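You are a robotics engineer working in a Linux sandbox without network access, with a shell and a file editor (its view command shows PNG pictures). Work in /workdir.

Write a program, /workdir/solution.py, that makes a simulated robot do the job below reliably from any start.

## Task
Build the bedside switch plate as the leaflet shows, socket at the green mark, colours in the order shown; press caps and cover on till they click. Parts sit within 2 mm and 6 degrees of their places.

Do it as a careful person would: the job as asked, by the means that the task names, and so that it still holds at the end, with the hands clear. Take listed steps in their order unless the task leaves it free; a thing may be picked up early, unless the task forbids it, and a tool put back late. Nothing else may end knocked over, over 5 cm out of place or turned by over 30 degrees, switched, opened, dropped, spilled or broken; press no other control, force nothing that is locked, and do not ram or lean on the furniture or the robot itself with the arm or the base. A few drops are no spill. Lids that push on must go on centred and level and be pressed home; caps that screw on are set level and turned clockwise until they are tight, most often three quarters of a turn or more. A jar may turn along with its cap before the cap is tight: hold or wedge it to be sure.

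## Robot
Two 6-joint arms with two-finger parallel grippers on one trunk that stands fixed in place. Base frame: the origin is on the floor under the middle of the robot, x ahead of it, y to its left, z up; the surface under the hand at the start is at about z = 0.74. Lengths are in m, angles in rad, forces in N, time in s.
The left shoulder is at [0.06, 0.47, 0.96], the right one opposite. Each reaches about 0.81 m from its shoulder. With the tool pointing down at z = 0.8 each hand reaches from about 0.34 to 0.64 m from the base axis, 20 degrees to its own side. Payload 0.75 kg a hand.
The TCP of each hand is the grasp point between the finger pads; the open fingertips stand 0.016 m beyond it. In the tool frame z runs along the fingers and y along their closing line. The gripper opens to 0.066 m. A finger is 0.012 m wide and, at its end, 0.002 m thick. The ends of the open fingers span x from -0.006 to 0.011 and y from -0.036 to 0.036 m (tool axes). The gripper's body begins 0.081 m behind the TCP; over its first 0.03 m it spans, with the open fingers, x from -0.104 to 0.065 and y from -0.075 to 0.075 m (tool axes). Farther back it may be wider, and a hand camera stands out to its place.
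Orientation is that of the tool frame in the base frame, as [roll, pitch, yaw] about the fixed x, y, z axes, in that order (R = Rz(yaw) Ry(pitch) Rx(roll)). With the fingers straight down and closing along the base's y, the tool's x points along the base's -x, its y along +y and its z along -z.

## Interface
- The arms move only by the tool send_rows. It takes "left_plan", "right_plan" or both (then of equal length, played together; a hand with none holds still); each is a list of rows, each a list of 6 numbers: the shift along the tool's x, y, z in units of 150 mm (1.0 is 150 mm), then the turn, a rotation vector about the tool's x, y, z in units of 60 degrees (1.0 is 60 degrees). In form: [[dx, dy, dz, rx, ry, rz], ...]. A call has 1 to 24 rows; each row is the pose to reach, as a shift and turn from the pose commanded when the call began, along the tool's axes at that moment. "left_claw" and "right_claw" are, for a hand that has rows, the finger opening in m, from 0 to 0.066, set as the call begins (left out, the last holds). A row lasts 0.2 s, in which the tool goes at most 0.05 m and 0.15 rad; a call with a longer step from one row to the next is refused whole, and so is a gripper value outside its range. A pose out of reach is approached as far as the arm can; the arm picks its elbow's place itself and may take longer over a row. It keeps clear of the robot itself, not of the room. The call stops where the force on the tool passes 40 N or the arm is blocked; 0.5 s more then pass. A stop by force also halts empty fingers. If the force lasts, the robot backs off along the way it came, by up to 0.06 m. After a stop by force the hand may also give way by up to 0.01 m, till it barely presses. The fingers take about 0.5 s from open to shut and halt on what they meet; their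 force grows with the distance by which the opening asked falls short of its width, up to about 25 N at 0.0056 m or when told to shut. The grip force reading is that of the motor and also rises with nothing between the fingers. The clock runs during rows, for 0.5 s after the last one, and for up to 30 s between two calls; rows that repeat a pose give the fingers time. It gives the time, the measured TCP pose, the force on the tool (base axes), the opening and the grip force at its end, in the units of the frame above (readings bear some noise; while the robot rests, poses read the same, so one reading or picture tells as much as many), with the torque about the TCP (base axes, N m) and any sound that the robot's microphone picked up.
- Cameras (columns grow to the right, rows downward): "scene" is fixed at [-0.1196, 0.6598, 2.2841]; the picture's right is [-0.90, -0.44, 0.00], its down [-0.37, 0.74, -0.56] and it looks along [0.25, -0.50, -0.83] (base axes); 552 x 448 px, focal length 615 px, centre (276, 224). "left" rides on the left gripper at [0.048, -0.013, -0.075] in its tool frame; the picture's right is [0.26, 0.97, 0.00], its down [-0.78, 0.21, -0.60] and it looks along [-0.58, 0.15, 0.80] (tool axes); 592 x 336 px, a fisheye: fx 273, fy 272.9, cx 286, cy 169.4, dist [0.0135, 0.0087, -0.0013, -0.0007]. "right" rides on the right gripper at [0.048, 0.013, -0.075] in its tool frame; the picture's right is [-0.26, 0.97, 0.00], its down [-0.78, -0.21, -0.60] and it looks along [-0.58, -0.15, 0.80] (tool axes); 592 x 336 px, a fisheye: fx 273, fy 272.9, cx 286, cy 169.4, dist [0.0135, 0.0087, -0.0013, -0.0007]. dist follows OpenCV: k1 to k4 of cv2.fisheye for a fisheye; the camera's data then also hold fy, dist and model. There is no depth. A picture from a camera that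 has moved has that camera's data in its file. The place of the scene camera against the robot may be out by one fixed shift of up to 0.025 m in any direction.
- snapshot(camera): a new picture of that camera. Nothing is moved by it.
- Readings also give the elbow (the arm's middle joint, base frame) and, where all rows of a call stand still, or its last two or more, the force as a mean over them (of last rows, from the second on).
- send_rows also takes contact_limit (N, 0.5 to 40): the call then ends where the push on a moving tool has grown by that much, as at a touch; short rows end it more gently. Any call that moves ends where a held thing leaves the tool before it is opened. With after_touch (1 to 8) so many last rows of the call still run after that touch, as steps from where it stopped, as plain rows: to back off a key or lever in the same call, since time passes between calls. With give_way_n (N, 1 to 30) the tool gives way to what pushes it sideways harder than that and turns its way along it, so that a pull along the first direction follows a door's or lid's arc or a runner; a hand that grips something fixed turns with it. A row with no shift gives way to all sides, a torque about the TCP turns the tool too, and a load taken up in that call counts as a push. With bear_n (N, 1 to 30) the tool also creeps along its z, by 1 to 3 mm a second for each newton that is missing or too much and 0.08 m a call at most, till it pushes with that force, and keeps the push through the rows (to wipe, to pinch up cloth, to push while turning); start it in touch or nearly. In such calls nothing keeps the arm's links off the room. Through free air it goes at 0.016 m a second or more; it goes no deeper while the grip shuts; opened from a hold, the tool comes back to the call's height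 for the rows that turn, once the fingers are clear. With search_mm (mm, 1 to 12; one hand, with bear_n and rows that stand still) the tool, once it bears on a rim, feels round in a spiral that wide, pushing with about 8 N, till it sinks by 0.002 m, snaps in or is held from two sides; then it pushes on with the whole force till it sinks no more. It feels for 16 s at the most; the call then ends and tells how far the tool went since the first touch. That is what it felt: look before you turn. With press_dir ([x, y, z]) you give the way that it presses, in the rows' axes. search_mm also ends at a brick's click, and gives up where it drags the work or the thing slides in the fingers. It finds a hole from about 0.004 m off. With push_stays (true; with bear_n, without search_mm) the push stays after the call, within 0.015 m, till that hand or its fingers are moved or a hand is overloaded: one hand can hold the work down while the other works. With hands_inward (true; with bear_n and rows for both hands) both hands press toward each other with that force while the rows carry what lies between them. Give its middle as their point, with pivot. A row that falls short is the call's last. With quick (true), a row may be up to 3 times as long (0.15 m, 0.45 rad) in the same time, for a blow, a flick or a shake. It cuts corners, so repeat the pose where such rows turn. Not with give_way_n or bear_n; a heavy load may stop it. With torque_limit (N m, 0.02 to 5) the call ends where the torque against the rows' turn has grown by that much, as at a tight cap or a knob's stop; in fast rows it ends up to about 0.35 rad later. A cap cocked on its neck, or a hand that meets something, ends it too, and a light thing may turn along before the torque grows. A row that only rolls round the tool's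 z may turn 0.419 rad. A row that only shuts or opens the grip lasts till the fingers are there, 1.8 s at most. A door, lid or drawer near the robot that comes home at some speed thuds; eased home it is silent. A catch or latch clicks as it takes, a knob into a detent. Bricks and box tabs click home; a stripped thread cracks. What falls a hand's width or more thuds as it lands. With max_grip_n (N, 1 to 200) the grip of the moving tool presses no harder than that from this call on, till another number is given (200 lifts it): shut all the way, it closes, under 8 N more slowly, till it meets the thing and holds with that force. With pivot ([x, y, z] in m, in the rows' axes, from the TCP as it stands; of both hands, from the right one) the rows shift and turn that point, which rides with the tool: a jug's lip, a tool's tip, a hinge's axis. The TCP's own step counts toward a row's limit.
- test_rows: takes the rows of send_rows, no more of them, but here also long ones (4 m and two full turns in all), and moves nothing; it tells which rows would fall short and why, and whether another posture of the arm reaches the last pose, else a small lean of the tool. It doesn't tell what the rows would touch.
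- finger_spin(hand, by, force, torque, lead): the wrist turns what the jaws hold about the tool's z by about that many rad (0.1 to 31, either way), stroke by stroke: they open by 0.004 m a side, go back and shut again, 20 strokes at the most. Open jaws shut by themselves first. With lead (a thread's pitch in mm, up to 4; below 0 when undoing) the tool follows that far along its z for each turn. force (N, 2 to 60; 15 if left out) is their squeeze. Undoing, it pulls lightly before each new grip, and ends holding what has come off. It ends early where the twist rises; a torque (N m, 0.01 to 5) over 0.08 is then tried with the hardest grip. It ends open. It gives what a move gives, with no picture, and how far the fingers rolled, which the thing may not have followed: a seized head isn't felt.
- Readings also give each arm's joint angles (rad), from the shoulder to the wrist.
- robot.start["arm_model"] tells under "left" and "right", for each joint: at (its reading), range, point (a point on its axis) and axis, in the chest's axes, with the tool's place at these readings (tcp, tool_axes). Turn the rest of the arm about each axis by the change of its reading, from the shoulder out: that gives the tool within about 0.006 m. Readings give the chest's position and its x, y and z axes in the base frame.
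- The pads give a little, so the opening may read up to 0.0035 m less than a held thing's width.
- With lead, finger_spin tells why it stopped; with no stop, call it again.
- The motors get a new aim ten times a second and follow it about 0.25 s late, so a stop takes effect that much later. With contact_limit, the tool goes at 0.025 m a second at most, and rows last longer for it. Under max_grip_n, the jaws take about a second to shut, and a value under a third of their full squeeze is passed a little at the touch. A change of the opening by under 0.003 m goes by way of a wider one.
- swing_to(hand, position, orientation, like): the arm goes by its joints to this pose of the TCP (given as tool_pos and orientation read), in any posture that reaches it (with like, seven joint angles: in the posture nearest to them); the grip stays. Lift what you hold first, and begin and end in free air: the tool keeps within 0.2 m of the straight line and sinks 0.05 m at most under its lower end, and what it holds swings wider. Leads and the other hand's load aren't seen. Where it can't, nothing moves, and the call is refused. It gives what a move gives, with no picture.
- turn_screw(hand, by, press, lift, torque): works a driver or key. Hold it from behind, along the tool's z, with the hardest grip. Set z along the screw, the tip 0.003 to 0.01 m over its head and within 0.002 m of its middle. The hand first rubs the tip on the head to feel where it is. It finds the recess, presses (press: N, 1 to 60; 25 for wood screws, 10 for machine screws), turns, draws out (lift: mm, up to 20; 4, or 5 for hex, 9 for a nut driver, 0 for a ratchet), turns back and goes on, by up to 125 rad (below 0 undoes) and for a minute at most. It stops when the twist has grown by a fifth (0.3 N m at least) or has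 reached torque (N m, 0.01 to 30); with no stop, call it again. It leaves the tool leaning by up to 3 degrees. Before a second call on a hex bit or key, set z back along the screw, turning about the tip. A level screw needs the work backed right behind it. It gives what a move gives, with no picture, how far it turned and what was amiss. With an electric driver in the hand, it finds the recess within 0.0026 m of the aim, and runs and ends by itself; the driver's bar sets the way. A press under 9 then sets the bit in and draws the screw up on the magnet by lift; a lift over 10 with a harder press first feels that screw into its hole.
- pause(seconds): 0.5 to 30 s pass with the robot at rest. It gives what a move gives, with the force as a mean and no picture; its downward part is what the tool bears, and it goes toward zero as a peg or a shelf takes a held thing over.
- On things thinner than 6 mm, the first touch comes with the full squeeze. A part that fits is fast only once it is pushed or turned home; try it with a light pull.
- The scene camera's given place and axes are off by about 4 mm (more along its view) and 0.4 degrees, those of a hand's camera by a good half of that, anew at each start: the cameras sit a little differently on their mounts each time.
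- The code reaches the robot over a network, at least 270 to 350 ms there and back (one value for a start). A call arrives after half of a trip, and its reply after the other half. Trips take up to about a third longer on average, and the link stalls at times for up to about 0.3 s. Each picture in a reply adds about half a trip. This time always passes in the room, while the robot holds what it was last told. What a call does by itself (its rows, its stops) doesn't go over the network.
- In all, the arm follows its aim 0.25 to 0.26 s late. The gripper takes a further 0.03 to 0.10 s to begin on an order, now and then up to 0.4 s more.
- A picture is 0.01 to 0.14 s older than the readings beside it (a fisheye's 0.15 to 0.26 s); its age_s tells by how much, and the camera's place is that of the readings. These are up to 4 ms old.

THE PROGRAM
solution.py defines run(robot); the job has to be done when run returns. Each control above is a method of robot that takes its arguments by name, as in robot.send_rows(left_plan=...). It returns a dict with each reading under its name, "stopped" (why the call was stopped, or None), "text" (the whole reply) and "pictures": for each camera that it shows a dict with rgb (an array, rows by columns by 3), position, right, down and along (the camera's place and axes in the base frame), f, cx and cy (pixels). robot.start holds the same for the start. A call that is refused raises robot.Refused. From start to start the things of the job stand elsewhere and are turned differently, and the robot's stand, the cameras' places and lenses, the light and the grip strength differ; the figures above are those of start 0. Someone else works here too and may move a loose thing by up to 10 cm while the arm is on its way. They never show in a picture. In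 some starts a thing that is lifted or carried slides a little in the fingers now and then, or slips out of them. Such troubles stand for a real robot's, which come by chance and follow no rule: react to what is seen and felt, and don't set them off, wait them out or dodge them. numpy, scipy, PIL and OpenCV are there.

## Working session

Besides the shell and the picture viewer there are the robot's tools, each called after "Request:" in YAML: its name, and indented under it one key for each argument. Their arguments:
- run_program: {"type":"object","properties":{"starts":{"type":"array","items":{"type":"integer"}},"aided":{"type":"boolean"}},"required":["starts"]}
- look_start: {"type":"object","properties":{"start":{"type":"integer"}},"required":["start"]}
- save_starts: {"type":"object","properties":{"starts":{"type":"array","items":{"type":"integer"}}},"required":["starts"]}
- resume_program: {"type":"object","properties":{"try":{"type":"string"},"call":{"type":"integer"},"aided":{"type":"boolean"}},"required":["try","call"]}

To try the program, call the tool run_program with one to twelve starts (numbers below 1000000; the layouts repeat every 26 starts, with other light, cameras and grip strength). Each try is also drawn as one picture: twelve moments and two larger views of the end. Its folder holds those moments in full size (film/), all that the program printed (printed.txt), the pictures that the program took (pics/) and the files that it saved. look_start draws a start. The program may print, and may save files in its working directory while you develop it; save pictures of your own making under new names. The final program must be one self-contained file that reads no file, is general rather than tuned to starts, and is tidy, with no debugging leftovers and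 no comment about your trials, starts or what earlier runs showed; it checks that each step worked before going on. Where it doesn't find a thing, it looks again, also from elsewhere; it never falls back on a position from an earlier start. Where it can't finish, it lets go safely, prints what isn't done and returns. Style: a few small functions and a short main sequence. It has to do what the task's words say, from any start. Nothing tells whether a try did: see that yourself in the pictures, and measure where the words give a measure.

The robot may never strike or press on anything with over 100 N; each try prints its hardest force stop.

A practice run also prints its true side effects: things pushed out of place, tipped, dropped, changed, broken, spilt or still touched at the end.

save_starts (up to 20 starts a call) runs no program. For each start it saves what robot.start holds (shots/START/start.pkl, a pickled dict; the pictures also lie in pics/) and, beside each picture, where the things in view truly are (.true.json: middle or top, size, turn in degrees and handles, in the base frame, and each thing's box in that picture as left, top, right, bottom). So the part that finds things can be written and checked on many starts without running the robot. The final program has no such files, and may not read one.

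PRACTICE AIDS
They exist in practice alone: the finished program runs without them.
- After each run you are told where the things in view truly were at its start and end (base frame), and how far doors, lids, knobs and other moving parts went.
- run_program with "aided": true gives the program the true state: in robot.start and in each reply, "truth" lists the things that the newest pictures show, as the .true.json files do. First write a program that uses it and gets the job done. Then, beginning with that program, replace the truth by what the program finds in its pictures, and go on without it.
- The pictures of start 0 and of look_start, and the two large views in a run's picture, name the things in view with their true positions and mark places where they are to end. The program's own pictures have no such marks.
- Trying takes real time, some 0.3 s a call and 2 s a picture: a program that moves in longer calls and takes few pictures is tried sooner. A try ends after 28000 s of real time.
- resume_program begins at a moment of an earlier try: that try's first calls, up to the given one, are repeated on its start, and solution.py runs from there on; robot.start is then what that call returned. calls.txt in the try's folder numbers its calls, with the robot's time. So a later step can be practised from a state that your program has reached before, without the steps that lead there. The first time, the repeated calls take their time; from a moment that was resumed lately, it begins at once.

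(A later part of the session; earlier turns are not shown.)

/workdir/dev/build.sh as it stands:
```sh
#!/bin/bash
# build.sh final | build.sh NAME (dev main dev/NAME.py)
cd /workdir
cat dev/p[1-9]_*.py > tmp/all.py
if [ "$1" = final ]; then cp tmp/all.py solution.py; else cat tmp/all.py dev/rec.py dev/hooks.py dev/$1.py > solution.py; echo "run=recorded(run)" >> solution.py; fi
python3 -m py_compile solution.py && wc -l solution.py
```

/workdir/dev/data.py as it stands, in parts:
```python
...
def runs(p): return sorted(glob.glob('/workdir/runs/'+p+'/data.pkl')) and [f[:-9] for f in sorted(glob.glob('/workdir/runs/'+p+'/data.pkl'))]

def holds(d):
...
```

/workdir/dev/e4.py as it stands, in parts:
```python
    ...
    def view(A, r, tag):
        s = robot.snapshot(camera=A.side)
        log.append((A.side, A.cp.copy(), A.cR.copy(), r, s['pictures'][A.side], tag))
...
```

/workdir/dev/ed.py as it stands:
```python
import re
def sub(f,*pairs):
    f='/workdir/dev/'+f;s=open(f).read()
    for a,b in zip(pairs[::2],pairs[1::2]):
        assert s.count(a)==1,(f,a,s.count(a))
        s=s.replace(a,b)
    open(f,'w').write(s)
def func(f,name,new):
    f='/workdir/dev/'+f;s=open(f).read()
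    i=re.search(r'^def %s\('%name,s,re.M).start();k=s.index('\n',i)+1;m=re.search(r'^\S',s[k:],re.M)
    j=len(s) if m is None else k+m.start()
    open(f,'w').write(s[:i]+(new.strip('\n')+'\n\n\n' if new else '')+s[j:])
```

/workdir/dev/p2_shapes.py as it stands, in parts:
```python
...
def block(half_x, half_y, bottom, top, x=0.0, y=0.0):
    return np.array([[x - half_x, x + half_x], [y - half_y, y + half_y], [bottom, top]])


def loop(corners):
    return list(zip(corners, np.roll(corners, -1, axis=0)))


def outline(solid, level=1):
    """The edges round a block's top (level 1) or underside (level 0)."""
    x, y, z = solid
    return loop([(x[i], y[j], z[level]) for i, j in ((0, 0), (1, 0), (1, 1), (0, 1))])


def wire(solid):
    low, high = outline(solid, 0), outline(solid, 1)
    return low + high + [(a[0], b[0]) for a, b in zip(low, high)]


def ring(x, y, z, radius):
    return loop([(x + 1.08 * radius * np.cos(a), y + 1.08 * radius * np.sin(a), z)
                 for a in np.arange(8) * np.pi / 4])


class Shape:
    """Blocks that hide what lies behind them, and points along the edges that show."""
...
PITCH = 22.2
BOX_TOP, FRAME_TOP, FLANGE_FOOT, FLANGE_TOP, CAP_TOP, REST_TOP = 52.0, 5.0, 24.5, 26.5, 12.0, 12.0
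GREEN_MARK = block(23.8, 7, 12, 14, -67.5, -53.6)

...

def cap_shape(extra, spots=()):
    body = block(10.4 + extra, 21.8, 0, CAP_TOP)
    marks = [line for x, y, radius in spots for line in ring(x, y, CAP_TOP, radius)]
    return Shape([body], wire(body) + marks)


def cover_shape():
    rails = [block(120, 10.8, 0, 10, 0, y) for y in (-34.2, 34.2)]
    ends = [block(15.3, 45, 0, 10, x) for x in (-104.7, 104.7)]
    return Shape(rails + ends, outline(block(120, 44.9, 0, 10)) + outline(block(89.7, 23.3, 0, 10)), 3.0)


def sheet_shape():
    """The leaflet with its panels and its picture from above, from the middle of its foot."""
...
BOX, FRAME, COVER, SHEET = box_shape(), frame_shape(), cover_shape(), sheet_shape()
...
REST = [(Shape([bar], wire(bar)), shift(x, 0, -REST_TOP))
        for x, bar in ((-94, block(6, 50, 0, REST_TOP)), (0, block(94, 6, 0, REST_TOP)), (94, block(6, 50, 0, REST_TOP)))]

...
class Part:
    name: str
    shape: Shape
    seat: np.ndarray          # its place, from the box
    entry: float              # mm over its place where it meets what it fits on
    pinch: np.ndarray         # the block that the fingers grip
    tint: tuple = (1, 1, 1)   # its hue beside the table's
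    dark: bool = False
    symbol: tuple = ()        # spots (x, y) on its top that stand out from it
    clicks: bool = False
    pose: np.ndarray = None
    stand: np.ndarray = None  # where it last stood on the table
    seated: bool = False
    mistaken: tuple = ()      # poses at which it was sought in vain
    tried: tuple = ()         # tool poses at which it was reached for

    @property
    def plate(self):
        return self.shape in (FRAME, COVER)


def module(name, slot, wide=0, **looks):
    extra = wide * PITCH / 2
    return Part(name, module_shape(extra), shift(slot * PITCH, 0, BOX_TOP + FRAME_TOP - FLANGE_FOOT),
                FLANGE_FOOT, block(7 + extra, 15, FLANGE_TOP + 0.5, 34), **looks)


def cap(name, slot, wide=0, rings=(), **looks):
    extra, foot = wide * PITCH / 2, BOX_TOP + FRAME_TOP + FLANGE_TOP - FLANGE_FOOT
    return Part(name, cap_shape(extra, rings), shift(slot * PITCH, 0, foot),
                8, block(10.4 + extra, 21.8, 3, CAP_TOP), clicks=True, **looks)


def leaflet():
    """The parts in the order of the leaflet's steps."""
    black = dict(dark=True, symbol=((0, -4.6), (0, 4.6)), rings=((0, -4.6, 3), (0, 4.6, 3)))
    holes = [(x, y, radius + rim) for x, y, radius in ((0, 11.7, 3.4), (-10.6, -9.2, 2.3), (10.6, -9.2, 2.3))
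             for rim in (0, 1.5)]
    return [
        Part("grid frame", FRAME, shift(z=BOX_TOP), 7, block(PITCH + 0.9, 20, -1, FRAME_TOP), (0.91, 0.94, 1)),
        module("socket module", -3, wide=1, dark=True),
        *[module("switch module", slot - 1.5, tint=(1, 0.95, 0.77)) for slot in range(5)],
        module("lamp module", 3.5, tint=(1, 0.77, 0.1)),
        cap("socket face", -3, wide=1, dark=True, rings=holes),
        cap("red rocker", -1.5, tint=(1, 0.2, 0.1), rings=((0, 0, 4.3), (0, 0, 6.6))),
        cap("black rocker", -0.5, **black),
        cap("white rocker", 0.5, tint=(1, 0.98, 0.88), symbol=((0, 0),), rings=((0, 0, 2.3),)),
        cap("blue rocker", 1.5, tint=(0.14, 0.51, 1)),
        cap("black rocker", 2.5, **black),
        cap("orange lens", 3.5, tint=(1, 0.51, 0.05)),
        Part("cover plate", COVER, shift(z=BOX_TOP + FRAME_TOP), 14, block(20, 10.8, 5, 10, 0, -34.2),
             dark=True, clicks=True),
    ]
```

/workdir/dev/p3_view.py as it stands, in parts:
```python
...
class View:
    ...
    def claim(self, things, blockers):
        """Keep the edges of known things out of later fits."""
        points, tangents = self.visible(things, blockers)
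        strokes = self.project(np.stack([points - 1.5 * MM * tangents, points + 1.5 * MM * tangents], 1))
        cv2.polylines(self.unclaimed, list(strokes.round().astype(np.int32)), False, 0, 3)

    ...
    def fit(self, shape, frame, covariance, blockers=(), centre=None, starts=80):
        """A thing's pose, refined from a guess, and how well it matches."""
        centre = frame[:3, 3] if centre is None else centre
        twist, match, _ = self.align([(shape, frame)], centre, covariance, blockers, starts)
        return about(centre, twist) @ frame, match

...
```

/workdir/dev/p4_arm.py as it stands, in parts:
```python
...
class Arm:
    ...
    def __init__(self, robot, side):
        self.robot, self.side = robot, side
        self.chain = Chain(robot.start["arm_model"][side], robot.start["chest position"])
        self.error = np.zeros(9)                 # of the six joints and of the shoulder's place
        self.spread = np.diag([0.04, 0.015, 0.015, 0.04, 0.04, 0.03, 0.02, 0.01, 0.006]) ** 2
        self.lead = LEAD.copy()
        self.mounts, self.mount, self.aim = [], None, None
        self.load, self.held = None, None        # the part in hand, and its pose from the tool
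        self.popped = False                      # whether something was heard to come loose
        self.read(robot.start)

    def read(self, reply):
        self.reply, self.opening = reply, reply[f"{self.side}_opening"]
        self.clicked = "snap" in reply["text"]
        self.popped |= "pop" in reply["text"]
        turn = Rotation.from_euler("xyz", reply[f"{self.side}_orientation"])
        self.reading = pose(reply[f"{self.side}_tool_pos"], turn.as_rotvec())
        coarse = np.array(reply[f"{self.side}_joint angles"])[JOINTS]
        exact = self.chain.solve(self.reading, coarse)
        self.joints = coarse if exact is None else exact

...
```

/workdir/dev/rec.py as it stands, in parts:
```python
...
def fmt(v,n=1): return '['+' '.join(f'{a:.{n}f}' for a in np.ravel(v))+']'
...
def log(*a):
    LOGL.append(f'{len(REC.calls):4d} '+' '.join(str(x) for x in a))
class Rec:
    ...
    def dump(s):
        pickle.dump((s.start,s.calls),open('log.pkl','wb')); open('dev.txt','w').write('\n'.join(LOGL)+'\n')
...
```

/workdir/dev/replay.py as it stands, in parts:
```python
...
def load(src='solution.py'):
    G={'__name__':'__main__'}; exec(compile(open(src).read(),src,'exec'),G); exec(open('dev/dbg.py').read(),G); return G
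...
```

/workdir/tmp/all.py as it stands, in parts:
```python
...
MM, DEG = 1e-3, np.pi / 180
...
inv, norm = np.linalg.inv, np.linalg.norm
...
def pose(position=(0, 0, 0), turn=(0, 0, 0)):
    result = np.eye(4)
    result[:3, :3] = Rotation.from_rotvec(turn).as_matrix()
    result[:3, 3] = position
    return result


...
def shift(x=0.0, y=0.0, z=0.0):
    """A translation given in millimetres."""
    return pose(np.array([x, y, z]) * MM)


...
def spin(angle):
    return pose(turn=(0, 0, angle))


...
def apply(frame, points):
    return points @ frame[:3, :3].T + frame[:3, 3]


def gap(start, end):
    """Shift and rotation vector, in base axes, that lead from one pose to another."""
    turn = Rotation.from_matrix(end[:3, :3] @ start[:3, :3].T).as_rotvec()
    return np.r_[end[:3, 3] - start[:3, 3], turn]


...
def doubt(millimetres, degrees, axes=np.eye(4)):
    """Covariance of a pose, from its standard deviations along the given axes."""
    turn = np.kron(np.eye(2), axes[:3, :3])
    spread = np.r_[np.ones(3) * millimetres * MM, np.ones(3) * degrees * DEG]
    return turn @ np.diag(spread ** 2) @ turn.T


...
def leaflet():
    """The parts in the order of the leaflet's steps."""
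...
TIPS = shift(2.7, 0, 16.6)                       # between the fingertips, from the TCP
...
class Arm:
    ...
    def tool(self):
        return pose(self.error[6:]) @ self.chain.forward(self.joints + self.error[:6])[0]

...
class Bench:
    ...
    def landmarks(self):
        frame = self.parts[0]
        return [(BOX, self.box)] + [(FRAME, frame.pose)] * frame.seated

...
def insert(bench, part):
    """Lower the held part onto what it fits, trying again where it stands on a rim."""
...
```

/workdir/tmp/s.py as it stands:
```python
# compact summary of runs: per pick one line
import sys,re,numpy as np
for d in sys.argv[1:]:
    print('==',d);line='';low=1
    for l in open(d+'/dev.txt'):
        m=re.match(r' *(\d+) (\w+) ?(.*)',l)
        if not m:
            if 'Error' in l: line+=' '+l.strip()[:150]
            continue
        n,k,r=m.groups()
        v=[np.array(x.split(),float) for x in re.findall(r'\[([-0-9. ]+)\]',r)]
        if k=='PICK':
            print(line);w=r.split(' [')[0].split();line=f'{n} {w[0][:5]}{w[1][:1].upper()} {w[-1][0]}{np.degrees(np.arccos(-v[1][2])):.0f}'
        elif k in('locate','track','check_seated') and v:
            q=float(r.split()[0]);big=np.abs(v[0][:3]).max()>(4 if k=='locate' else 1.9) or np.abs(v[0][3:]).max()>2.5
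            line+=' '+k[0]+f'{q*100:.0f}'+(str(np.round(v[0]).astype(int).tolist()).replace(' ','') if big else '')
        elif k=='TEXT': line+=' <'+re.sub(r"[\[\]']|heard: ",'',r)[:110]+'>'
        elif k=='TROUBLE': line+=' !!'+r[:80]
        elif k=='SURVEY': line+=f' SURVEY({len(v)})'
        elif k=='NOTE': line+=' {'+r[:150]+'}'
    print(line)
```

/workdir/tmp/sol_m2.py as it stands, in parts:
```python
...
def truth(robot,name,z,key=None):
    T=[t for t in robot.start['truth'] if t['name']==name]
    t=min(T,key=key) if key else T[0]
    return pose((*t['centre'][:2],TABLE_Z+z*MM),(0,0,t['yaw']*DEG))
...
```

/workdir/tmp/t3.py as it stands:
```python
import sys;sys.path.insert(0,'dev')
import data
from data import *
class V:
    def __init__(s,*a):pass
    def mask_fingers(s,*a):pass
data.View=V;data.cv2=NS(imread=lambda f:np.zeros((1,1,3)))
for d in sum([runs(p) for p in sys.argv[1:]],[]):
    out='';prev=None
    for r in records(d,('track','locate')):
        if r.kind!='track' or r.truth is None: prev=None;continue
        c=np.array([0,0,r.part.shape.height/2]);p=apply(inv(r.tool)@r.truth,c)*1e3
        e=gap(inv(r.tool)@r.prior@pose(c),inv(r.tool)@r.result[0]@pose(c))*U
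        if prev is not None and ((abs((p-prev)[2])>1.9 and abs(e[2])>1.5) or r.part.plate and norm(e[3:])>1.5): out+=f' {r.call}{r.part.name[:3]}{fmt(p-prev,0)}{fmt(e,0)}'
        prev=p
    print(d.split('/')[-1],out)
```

View /workdir/tmp/a.png

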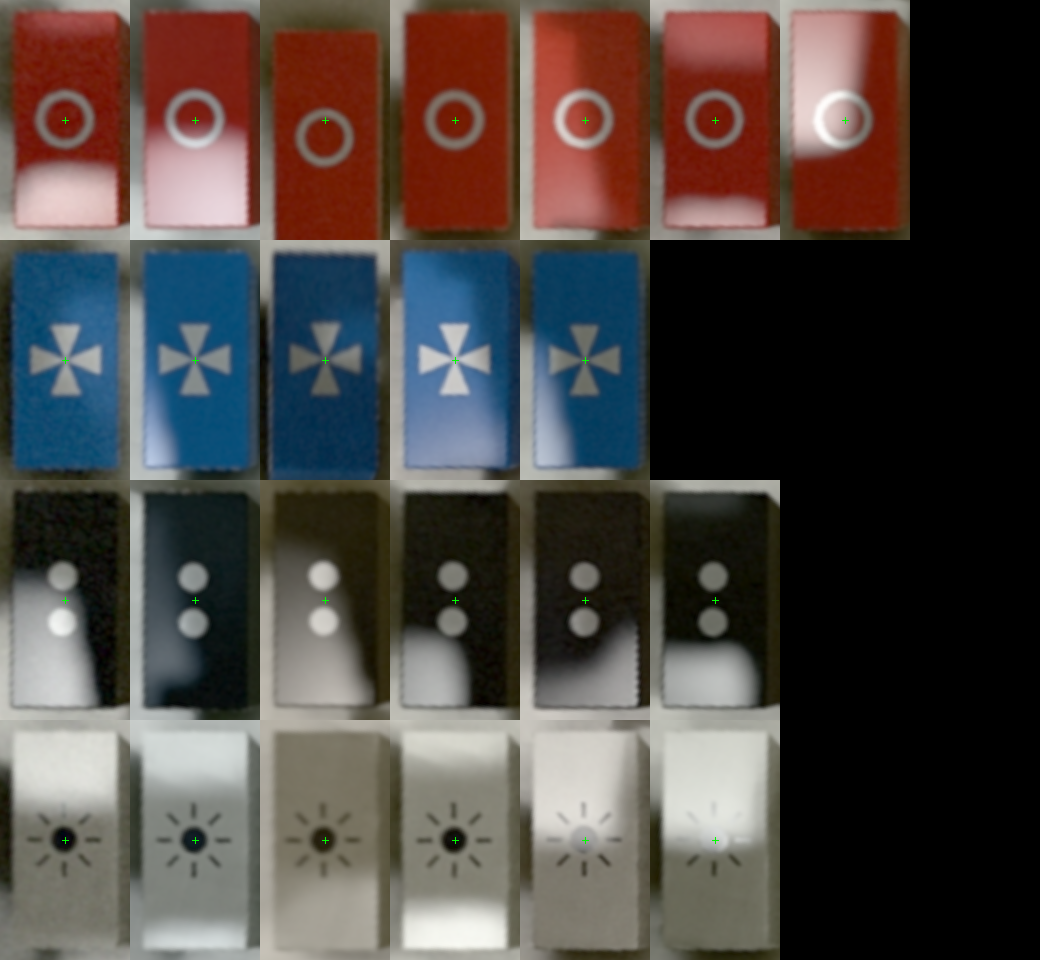

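```bash
cd /workdir/dev && python3 - <<'EOF'
from ed import *
func('p2_shapes.py','cap_shape','''
def cap_shape(extra, marks):
    body = block(10.4 + extra, 21.8, 0, CAP_TOP)
    return Shape([body], wire(body) + list(marks))
''')
func('p2_shapes.py','cover_shape','''
def cover_shape():
    solids = [solid for side in (-1, 1) for solid in (
        block(119, 10.4, 4, 10, 0, 34.2 * side), block(119, 9, 0, 10, 0, 35 * side), block(13.5, 44, 4, 10, 105.5 * side))]
    lower = outline(block(89.9, 23.9, 0, 0))[::2] + outline(block(90.9, 23.5, 0, 4))[1::2]
    return Shape(solids, outline(block(119.5, 44.7, 0, 10)) + outline(block(89.9, 23.5, 0, 10)) + lower, 3.0)
''')
sub('p2_shapes.py',
'''    entry: float              # mm over its place where it meets what it fits on
''','''    entry: np.ndarray         # its pose, from its place, as it meets what it fits on
''',
"FLANGE_FOOT, block(7 + extra, 15","shift(z=FLANGE_FOOT), block(7 + extra, 15",
'''def cap(name, slot, wide=0, rings=(), **looks):
    extra, foot = wide * PITCH / 2, BOX_TOP + FRAME_TOP + FLANGE_TOP - FLANGE_FOOT
    return Part(name, cap_shape(extra, rings), shift(slot * PITCH, 0, foot),
                8, block''','''def cap(name, slot, wide=0, rings=(), marks=(), **looks):
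    extra, foot = wide * PITCH / 2, BOX_TOP + FRAME_TOP + FLANGE_TOP - FLANGE_FOOT
    marks = [*marks, *(line for x, y, radius in rings for line in ring(x, y, PRINT_TOP, radius))]
    return Part(name, cap_shape(extra, marks), shift(slot * PITCH, 0, foot),
                shift(z=8), block''',
"GREEN_MARK = ","PRINT_TOP = CAP_TOP + 0.25\nGREEN_MARK = ",
"(0, block(94, 6, 0, REST_TOP))","(0, block(94, 6, 0, 4))",
'''    return [
        Part("grid frame", FRAME, shift(z=BOX_TOP), 7, block(PITCH + 0.9, 20, -1, FRAME_TOP), (0.91, 0.94, 1)),''',
'''    blade = np.array([(0, 0, PRINT_TOP), (7.2, -3.1, PRINT_TOP), (7.2, 3.1, PRINT_TOP)])
    fan = [line for quarter in range(4) for line in loop(apply(spin(quarter * np.pi / 2), blade))]
    far_rail_first = shift(0, 23.6, 14) @ pose(turn=(-10 * DEG, 0, 0)) @ shift(y=-23.9)
    return [
        Part("grid frame", FRAME, shift(z=BOX_TOP), shift(z=7), block(PITCH + 0.9, 20, -5.5, FRAME_TOP)),''',
"(0, 0, 6.6)","(0, 0, 5.8)",
"tint=(0.14, 0.51, 1))","tint=(0.14, 0.51, 1), marks=fan)",
"14, block(20, 10.8, 5, 10, 0, -34.2)","far_rail_first, block(20, 10.6, 0, 10, 0, -34.1)",
"return Shape([body], wire(body) + list(marks))","return Shape([body], wire(body) + marks)")
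EOF
cd .. && dev/build.sh m3 && cat > tmp/t7.py <<'EOF'
# offline comparison of tracking schemes on small parts
import sys;sys.path.insert(0,'dev')
from data import *
SCH={'old':([((0.25, 0.2, 0.4), (0.2, 0.4, 0.2)),((0.7, 0.3, 1.5), (0.4, 1.5, 0.4)), ((2, 0.5, 3), (1, 5, 1))],0),
 'pen':([((0.25, 0.2, 0.4), (0.2, 0.2, 0.2)),((0.7, 0.3, 2.5), (0.2, 0.3, 0.3)), ((2, 0.5, 3), (1, 5, 1))],1.0),
 'lock':([((0.25, 0.2, 0.4), (0.1, 0.1, 0.2)),((0.7, 0.3, 1.5), (0.1, 0.1, 0.2)), ((1, 0.4, 3.5), (.1, .1, .2))],0)}
out=[]
for d in sum([runs(p) for p in sys.argv[2:]],[]):
    for s in holds(d):
        if s[0].side!='right' or len(s)<4: continue
        for r in s: r.claimed=False
        for name,(SL,pen) in SCH.items():
            held=inv(s[0].tool)@s[0].prior
            for i,r in enumerate(s[:8]):
                ex=r.tool@held
                if not r.claimed: r.view.claim(r.bench.landmarks(),[(r.part.shape,ex)]);r.claimed=True
                fits=[r.view.fit(r.part.shape,ex,doubt(*sl,r.tool),centre=(r.tool@TIPS)[:3,3]) for sl in SL]
                f,m=max(fits,key=lambda f:f[1]-14*norm(gap(ex,f[0])[:3])-pen*norm(gap(ex,f[0])[3:]))
                if m>.35: held=inv(r.tool)@f
                if i>=3 and i%2 and r.truth is not None:
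                    f=r.tool@held;c=pose((0,0,r.part.shape.height/2));e=gap(inv(r.box)@r.truth@c,inv(r.box)@f@c)*U
                    out.append((name,r.part.name,r.run,r.call,i,m,e[0],e[1],e[2],np.degrees(np.arccos(f[2,2])),r.tilt))
pickle.dump(out,open(sys.argv[1],'wb'))
EOF
(time python3 tmp/t7.py tmp/o1.pkl '016*' '014_start4*') 2>&1 | tail -4 & (python3 tmp/t7.py tmp/o2.pkl '015*' ) 2>&1 | tail -3; wait
cat > tmp/t8.py <<'EOF'
import pickle,numpy as np
o=pickle.load(open('tmp/o1.pkl','rb'))+pickle.load(open('tmp/o2.pkl','rb'))
N=list(dict.fromkeys(a[0] for a in o))
for p in dict.fromkeys(a[1] for a in o):
    l=p.ljust(14)
    for n in N:
        v=np.array([a[5:] for a in o if a[0]==n and a[1]==p and a[4]==3],float)
        l+=' | %s m%.2f x%.2f/%.2f/%.1f y%.2f/%.2f z%.1f/%.1f t%.1f'%(n[0],v[:,0].mean(),v[:,1].mean(),v[:,1].std(),abs(v[:,1]).max(),v[:,2].mean(),v[:,2].std(),v[:,3].mean(),v[:,3].std(),np.nanmax(abs(v[:,4]-np.nan_to_num(v[:,5]))))
    print(l,len(v))
for n in N:
    v=np.array([a[5:] for a in o if a[0]==n and a[4]>3],float);print(n,len(v),np.percentile(abs(v[:,1]),[50,90,100]).round(2),np.percentile(abs(v[:,4]-np.nan_to_num(v[:,5])),[50,90,100]).round(1))
EOF
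python3 tmp/t8.py
```

```text
1301 solution.py

real	1m35.756s
user	1m34.286s
sys	0m0.700s
grid frame     | o m0.88 x0.51/0.90/2.1 y0.43/0.39 z0.6/1.2 t1.0 | p m0.88 x0.51/0.90/2.1 y0.43/0.39 z0.6/1.2 t1.0 | l m0.88 x0.51/0.90/2.1 y0.43/0.39 z0.6/1.2 t1.0 25
socket module  | o m0.66 x0.55/0.37/1.2 y-0.29/0.47 z-0.5/0.4 t1.9 | p m0.66 x0.51/0.42/1.2 y-0.27/0.47 z-0.6/0.3 t2.0 | l m0.64 x0.50/0.43/1.2 y-0.24/0.49 z-0.7/0.3 t1.3 18
switch module  | o m0.76 x0.08/0.70/2.6 y-0.54/0.64 z-0.6/0.6 t1.2 | p m0.75 x0.06/0.68/2.5 y-0.53/0.64 z-0.6/0.6 t1.2 | l m0.73 x0.04/0.69/2.8 y-0.55/0.64 z-0.7/0.7 t1.9 84
lamp module    | o m0.74 x0.19/0.52/1.2 y-0.36/0.74 z-0.5/0.3 t1.0 | p m0.74 x0.12/0.51/1.1 y-0.34/0.75 z-0.5/0.4 t1.2 | l m0.72 x0.18/0.49/1.1 y-0.35/0.75 z-0.6/0.3 t0.7 14
socket face    | o m0.70 x0.25/0.92/3.2 y0.06/0.60 z-0.5/0.3 t1.8 | p m0.70 x0.24/0.93/3.2 y0.07/0.60 z-0.5/0.3 t2.0 | l m0.68 x0.30/0.90/3.2 y0.06/0.62 z-0.4/0.3 t1.2 14
red rocker     | o m0.73 x0.28/0.87/2.3 y-0.42/0.56 z0.1/0.8 t8.4 | p m0.72 x0.34/0.90/2.3 y-0.38/0.55 z0.3/0.8 t1.2 | l m0.71 x0.34/0.90/2.3 y-0.37/0.56 z0.3/0.9 t0.6 16
black rocker   | o m0.74 x-0.49/0.77/1.7 y-0.51/0.71 z-0.8/0.6 t1.9 | p m0.74 x-0.47/0.76/1.7 y-0.50/0.70 z-0.8/0.6 t1.8 | l m0.67 x-0.19/0.65/1.8 y-0.63/0.77 z-0.4/0.6 t0.7 25
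white rocker   | o m0.90 x0.03/0.72/1.4 y-0.33/0.71 z0.4/0.3 t1.8 | p m0.90 x0.03/0.73/1.4 y-0.33/0.71 z0.4/0.3 t1.7 | l m0.85 x-0.05/0.74/1.5 y-0.32/0.71 z0.3/0.3 t0.7 13
blue rocker    | o m0.82 x-0.35/0.81/1.7 y-0.46/0.73 z-0.3/0.6 t2.4 | p m0.82 x-0.33/0.80/1.7 y-0.45/0.72 z-0.3/0.6 t0.8 | l m0.80 x-0.33/0.79/1.6 y-0.46/0.73 z-0.2/0.6 t0.8 14
orange lens    | o m0.88 x0.52/0.59/1.4 y-0.49/0.75 z0.5/0.4 t1.0 | p m0.88 x0.51/0.59/1.4 y-0.49/0.74 z0.5/0.4 t1.0 | l m0.83 x0.42/0.57/1.4 y-0.46/0.75 z0.4/0.4 t0.7 12
cover plate    | o m0.82 x-0.39/0.63/1.8 y-0.45/0.52 z-0.0/0.5 t0.8 | p m0.82 x-0.33/0.63/1.6 y-0.45/0.52 z-0.0/0.5 t0.8 | l m0.78 x-0.24/1.25/3.4 y-0.43/0.51 z-0.3/1.1 t6.9 11
old 74 [0.78 1.4  2.6 ] [0.6 1.1 5.5]
pen 74 [0.76 1.42 2.12] [0.6 1.1 1.8]
lock 74 [0.68 1.43 2.12] [0.3 0.9 4. ]
```

```bash
cd /workdir/dev && python3 - <<'EOF'
from ed import *
sub('p4_arm.py',
'''        self.popped = False                      # whether something was heard to come loose
        self.read(robot.start)
''','''        self.clicked = self.popped = False       # whether something was heard to snap in, or to come loose
        self.read(robot.start)

    def listen(self, reply):
        self.clicked |= "snap" in reply["text"]
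        self.popped |= "pop" in reply["text"]
''',
'''        self.clicked = "snap" in reply["text"]
        self.popped |= "pop" in reply["text"]
        turn''','''        self.listen(reply)
        turn''',
'''        self.popped |= "pop" in reply["text"]
        told''','''        self.listen(reply)
        told''')
EOF
cd ..; python3 - <<'EOF'
import pickle,collections,re,glob
C=collections.Counter()
for d in glob.glob('runs/016*'):
    st,calls=pickle.load(open(d+'/log.pkl','rb'))
    for n,k,r in [('start',0,st)]+calls:
        for l in r['text'].split('\n'):
            if 'snap' in l or 'pop' in l or 'heard' in l: C[(n,re.sub(r'[0-9.]+','#',l)[:150])]+=1
for k,v in C.most_common(): print(v,k)
print([c[2]['text'] for c in calls if c[0]=='snapshot'][3][:600])
EOF
```

```text
45 ('send_rows', 'heard: snap')
2 ('send_rows', 'heard: pop')
1 ('pause', 'heard: snap')
taken
```

```bash
cd /workdir && python3 tmp/s.py runs/016_start62 runs/016_start66 | grep -E '==|!!' | cut -c1-400; grep -n "SURVEY\|NOTE rec" runs/016_start62/dev.txt | cut -c1-60 | head -12;  grep -n "SURVEY\|NOTE rec" runs/016_start66/dev.txt | cut -c1-60 | head -12; ls runs/016_start66/pics | head -80 | tr '\n' ' '
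```

```text
== runs/016_start62
495 coverP r0 l86 l87 t87 <stopped in row 15 (right hand): the held thing left the tool; the commanded pose is now the measured one> !!the right arm stopped: stopped in row 15 (right hand): the held thing left the t {recover} SURVEY(0) SURVEY(0) SURVEY(0) SURVEY(0) !!it is nowhere to be seen {recover} SURVEY(0) SURVEY(0) SURVEY(0) SURVEY(0) !!it is nowhere to be seen {recover} SURVEY(0) SURVEY(0) 
== runs/016_start66
59 gridF r0 l83 l82 t79 t81[0,0,-5,0,0,0] <stopped in row 6 (right hand): the held thing left the tool; the commanded pose is now the measured one> !!the right arm stopped: stopped in row 6 (right hand): the held thing left the to {recover} SURVEY(15) SURVEY(15) SURVEY(15) SURVEY(15) !!it is nowhere to be seen {recover} SURVEY(15) SURVEY(15) SURVEY(15) SURVEY(15) !!it is nowhere to be seen {recove
44:  38 SURVEY 154s grid fra[305 -68 -82]; socket m[531 81 -
73:  59 SURVEY 186s grid fra[305 -68 -82]; socket m[531 81 -
641: 508 NOTE recover
664: 531 SURVEY 39s 
686: 551 SURVEY 43s 
713: 576 SURVEY 57s 
736: 597 SURVEY 61s 
738: 597 NOTE recover
762: 621 SURVEY 32s 
784: 641 SURVEY 37s 
811: 666 SURVEY 46s 
834: 687 SURVEY 38s 
44:  38 SURVEY 152s grid fra[319 -43 -103]; socket m[641 55 
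73:  59 SURVEY 180s grid fra[319 -43 -103]; socket m[641 55 
90:  74 NOTE recover
114:  98 SURVEY 44s socket m[641 55 -92]; switch m[339 142 -
137: 119 SURVEY 44s socket m[641 55 -92]; switch m[339 142 -
159: 139 SURVEY 48s socket m[641 55 -92]; switch m[339 142 -
186: 164 SURVEY 56s socket m[641 55 -92]; switch m[339 142 -
188: 164 NOTE recover
212: 188 SURVEY 45s socket m[641 55 -92]; switch m[339 142 -
235: 209 SURVEY 45s socket m[641 55 -92]; switch m[339 142 -
257: 229 SURVEY 41s socket m[641 55 -92]; switch m[339 142 -
284: 254 SURVEY 46s socket m[641 55 -92]; switch m[339 142 -
000_left.json 000_left.png 000_right.json 000_right.png 000_scene.json 000_scene.png 006_right.json 006_right.png 009_right.json 009_right.png 011_right.json 011_right.png 014_right.json 014_right.png 017_right.json 017_right.png 021_left.json 021_left.png 024_left.json 024_left.png 026_left.json 026_left.png 029_left.json 029_left.png 031_left.json 031_left.png 034_left.json 034_left.png 037_left.json 037_left.png 039_left.json 039_left.png 042_left.json 042_left.png 044_left.json 044_left.png 047_left.json 047_left.png 049_left.json 049_left.png 053_right.json 053_right.png 056_right.json 056_right.png 058_right.json 058_right.png 060_right.json 060_right.png 063_right.json 063_right.png 065_right.json 065_right.png 067_right.json 067_right.png 070_right.json 070_right.png 072_right.json 072_right.png 074_right.json 074_right.png 077_right.json 077_right.png 079_right.json 079_right.png 083_right.json 083_right.png 086_right.json 086_right.png 089_left.json 089_left.png 090_right.json 090_right.png 091_scene.json 091_scene.png 098_left.json 098_left.png 100_left.json 100_left.png 102_left.json 102_left.png 
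```

```bash
cd /workdir && ls runs/016_start62/pics | grep -B3 -A1 '5.._scene.png' | tr '\n' ' '; python3 - <<'EOF'
import cv2,glob,numpy as np
ims=[]
for d in ('016_start66','016_start62'):
    s=sorted(glob.glob(f'runs/{d}/pics/*_scene.png'),key=lambda f:int(f.split('/')[-1].split('_')[0]))[1];n=int(s.split('/')[-1].split('_')[0])
    a=cv2.imread(f'runs/{d}/pics/{n-1:03d}_right.png');b=cv2.imread(s)
    b=cv2.resize(b[130:298,120:416],(592,336),interpolation=cv2.INTER_CUBIC)
    ims.append(np.hstack([a,b]))
cv2.imwrite('tmp/a.png',np.vstack(ims))
EOF
```

```text
553_right.json 553_right.png 554_scene.json 554_scene.png 559_right.json 
```

View /workdir/tmp/a.png

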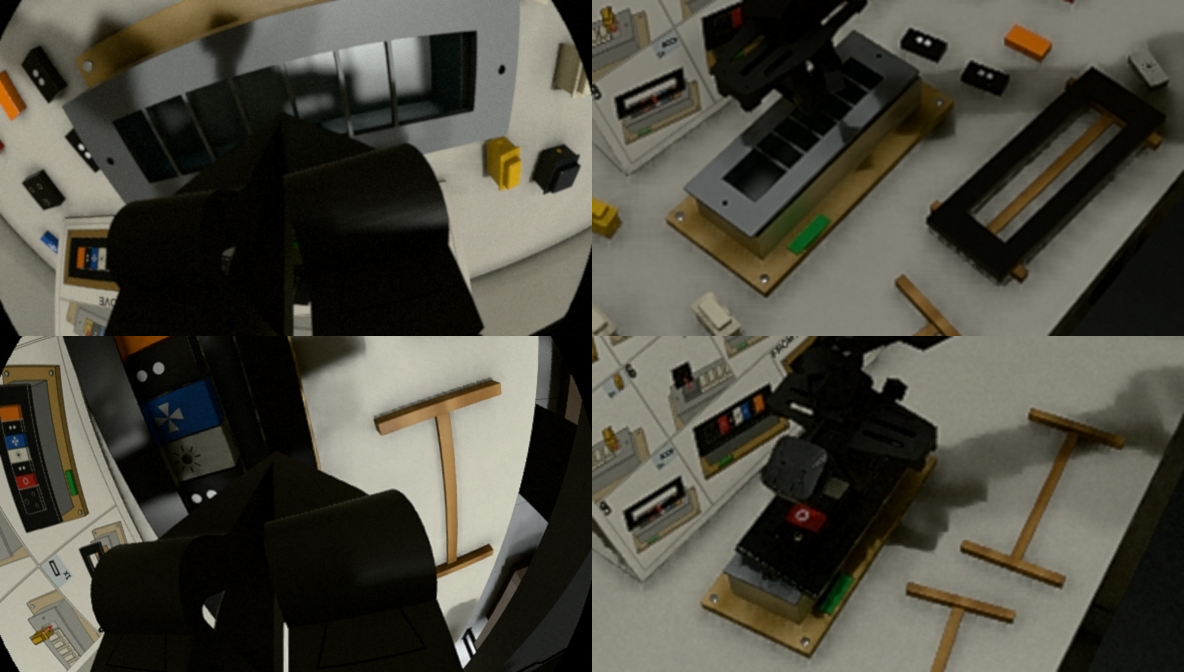

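```bash
cd /workdir && cat > tmp/t9.py <<'EOF'
import sys;sys.path.insert(0,'dev')
from data import *
S={}
P=leaflet()
for d in runs('01[3-6]*'):
    for r in pickle.load(open(d+'/data.pkl','rb')):
        if r['kind']=='check_seated':
            p=P[r['part']];v=norm(apply(r['prior'],p.shape.points)-apply(r['result'][0],p.shape.points),axis=1).max()*1e3
            S.setdefault(p.name,[]).append((v,r['result'][1],d[-11:],r['call']))
for k,v in S.items():
    print(k,len(v),fmt(np.percentile([a[0] for a in v],[50,90,97])),fmt(np.percentile([a[1] for a in v],[0,3,50]),2),[(round(a[0],1),round(a[1],2),)+a[2:] for a in sorted(v)[-4:]])
EOF
python3 tmp/t9.py | sed 's/np.float64//g'; python3 tmp/t3.py '01[3-6]*' 2>&1 | head -30
```

```text
grid frame 38 [1.9 3.1 4.1] [0.81 0.85 0.90] [((3.2), (0.86), '014_start44', 75), ((3.6), (0.9), '016_start67', 80), ((4.2), (0.86), '015_start60', 80), ((4.2), (0.91), '015_start67', 80)]
socket module 30 [1.1 1.4 1.7] [0.52 0.53 0.74] [((1.4), (0.62), '/013_start1', 98), ((1.4), (0.61), '/013_start9', 96), ((1.7), (0.69), '016_start58', 117), ((1.8), (0.69), '015_start67', 171)]
switch module 144 [1.5 1.9 2.3] [0.65 0.69 0.76] [((2.3), (0.75), '016_start61', 173), ((2.4), (0.77), '014_start42', 190), ((2.7), (0.75), '/013_start9', 132), ((7.4), (0.83), '014_start38', 148)]
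lamp module 26 [1.6 2.0 2.0] [0.71 0.73 0.81] [((2.0), (0.78), '/013_start7', 303), ((2.0), (0.83), '016_start62', 331), ((2.0), (0.77), '016_start61', 342), ((2.1), (0.78), '014_start42', 309)]
socket face 7 [1.5 1.8 2.0] [0.67 0.68 0.72] [((1.5), (0.74), '/013_start5', 321), ((1.5), (0.67), '/013_start2', 362), ((1.6), (0.79), '/013_start6', 377), ((2.1), (0.69), '/013_start7', 323)]
red rocker 3 [1.2 1.4 1.4] [0.54 0.55 0.61] [((1.1), (0.54), '/013_start6', 407), ((1.2), (0.61), '/013_start1', 338), ((1.5), (0.61), '/013_start9', 336)]
black rocker 14 [1.0 1.6 4.0] [0.49 0.50 0.61] [((1.2), (0.56), '/013_start5', 381), ((1.3), (0.63), '/013_start1', 432), ((1.8), (0.63), '/013_start7', 436), ((5.4), (0.65), '/013_start4', 433)]
white rocker 7 [1.3 1.3 1.3] [0.79 0.80 0.87] [((1.3), (0.89), '/013_start6', 472), ((1.3), (0.87), '/013_start7', 396), ((1.3), (0.87), '/013_start5', 401), ((1.3), (0.84), '/013_start2', 436)]
cover plate 5 [1.5 1.9 2.1] [0.67 0.68 0.70] [((0.9), (0.71), '/013_start9', 466), ((1.5), (0.69), '/013_start1', 530), ((1.7), (0.7), '/013_start2', 526), ((2.1), (0.67), '/013_start7', 486)]
blue rocker 6 [1.0 1.3 1.3] [0.73 0.73 0.75] [((1.0), (0.76), '/013_start6', 492), ((1.1), (0.84), '/013_start2', 456), ((1.2), (0.88), '/013_start4', 413), ((1.4), (0.75), '/013_start5', 431)]
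orange lens 3 [1.5 1.5 1.5] [0.64 0.64 0.68] [((1.4), (0.64), '/013_start9', 436), ((1.5), (0.68), '/013_start7', 456), ((1.5), (0.73), '/013_start2', 496)]
013_start1 
013_start10 
013_start2  333lam[-1 -1 3][-0 -0 5 0 1 -0]
013_start4 
013_start5  93soc[-2 1 2][-0 -0 4 1 -3 0] 119swi[-0 -0 4][1 -0 3 -0 0 0] 502cov[0 1 -1][2 0 -1 1 1 0] 507cov[-1 -0 -1][0 0 -1 0 2 -0]
013_start6 
013_start7  218swi[-0 -0 4][0 0 2 -0 1 -0] 239swi[2 -0 12][3 0 2 -1 -3 -0] 313soc[0 -0 6][1 -0 4 0 2 0]
013_start8 
013_start9  73soc[-0 3 -5][-2 1 2 1 0 1]
014_start36 
014_start37  234swi[1 1 2][1 1 2 -0 -1 0] 267swi[-1 2 2][0 -0 3 0 -0 -0] 397blu[1 -1 2][-0 -0 2 0 1 0]
014_start38 
014_start39 
014_start40 
014_start41 
014_start42  436whi[0 -1 7][0 0 4 0 -1 -0]
014_start43 
014_start44 
014_start45 
015_start53 
015_start55 
015_start56 
015_start57  108soc[1 0 2][0 1 2 -0 0 0]
015_start58 
015_start60 
015_start61 
015_start62 
015_start64  344swi[-1 1 2][-0 0 3 -0 -0 0]
015_start66  91soc[1 1 -3][-0 -0 2 0 -0 -0]
015_start67  668cov[0 -1 -0][-2 1 -0 2 -8 -1]
```

```bash
cd /workdir/dev && python3 - <<'EOF'
from ed import *
sub('p2_shapes.py',
'''    seated: bool = False
''','''    lost: np.ndarray = None   # where it was when it slipped out of the hand or went astray
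    seated: bool = False
''',
'''        return self.shape in (FRAME, COVER)
''','''        return self.shape in (FRAME, COVER)

    @property
    def levels(self):
        """The heights over the table (mm) at which it may lie."""
        if self.lost is None:
            return [self.plate * REST_TOP]
        seat = self.seat[2, 3] / MM
        return [3, 16, 32, seat + 8] if self.plate else [0, seat]

    def doubt(self, millimetres, degrees):
        """Covariance of its pose; only a plate that has fallen may lie askew."""
        height, roll, pitch = (1.5 * millimetres, 2 * degrees, degrees) if self.plate and self.lost is not None else (0.7, 0.3, 0.3)
        return doubt((millimetres, millimetres, height), (pitch, roll, degrees))
''')
EOF
cd ..; grep -n "TABLE_Z + 0.02\|part.stand\|\.stand" dev/p*.py
```

```text
dev/p6_job.py:123:            if part.plate and part.stand is None:
dev/p6_job.py:125:            part.pose = part.stand = at
dev/p6_job.py:226:    if part.pose[2, 3] < TABLE_Z + 0.02:
dev/p6_job.py:227:        part.stand = part.pose
dev/p6_job.py:283:    movable = not part.plate and part.pose[2, 3] < TABLE_Z + 0.02
dev/p6_job.py:395:        set_down(bench, arm, arm.load.stand)
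```

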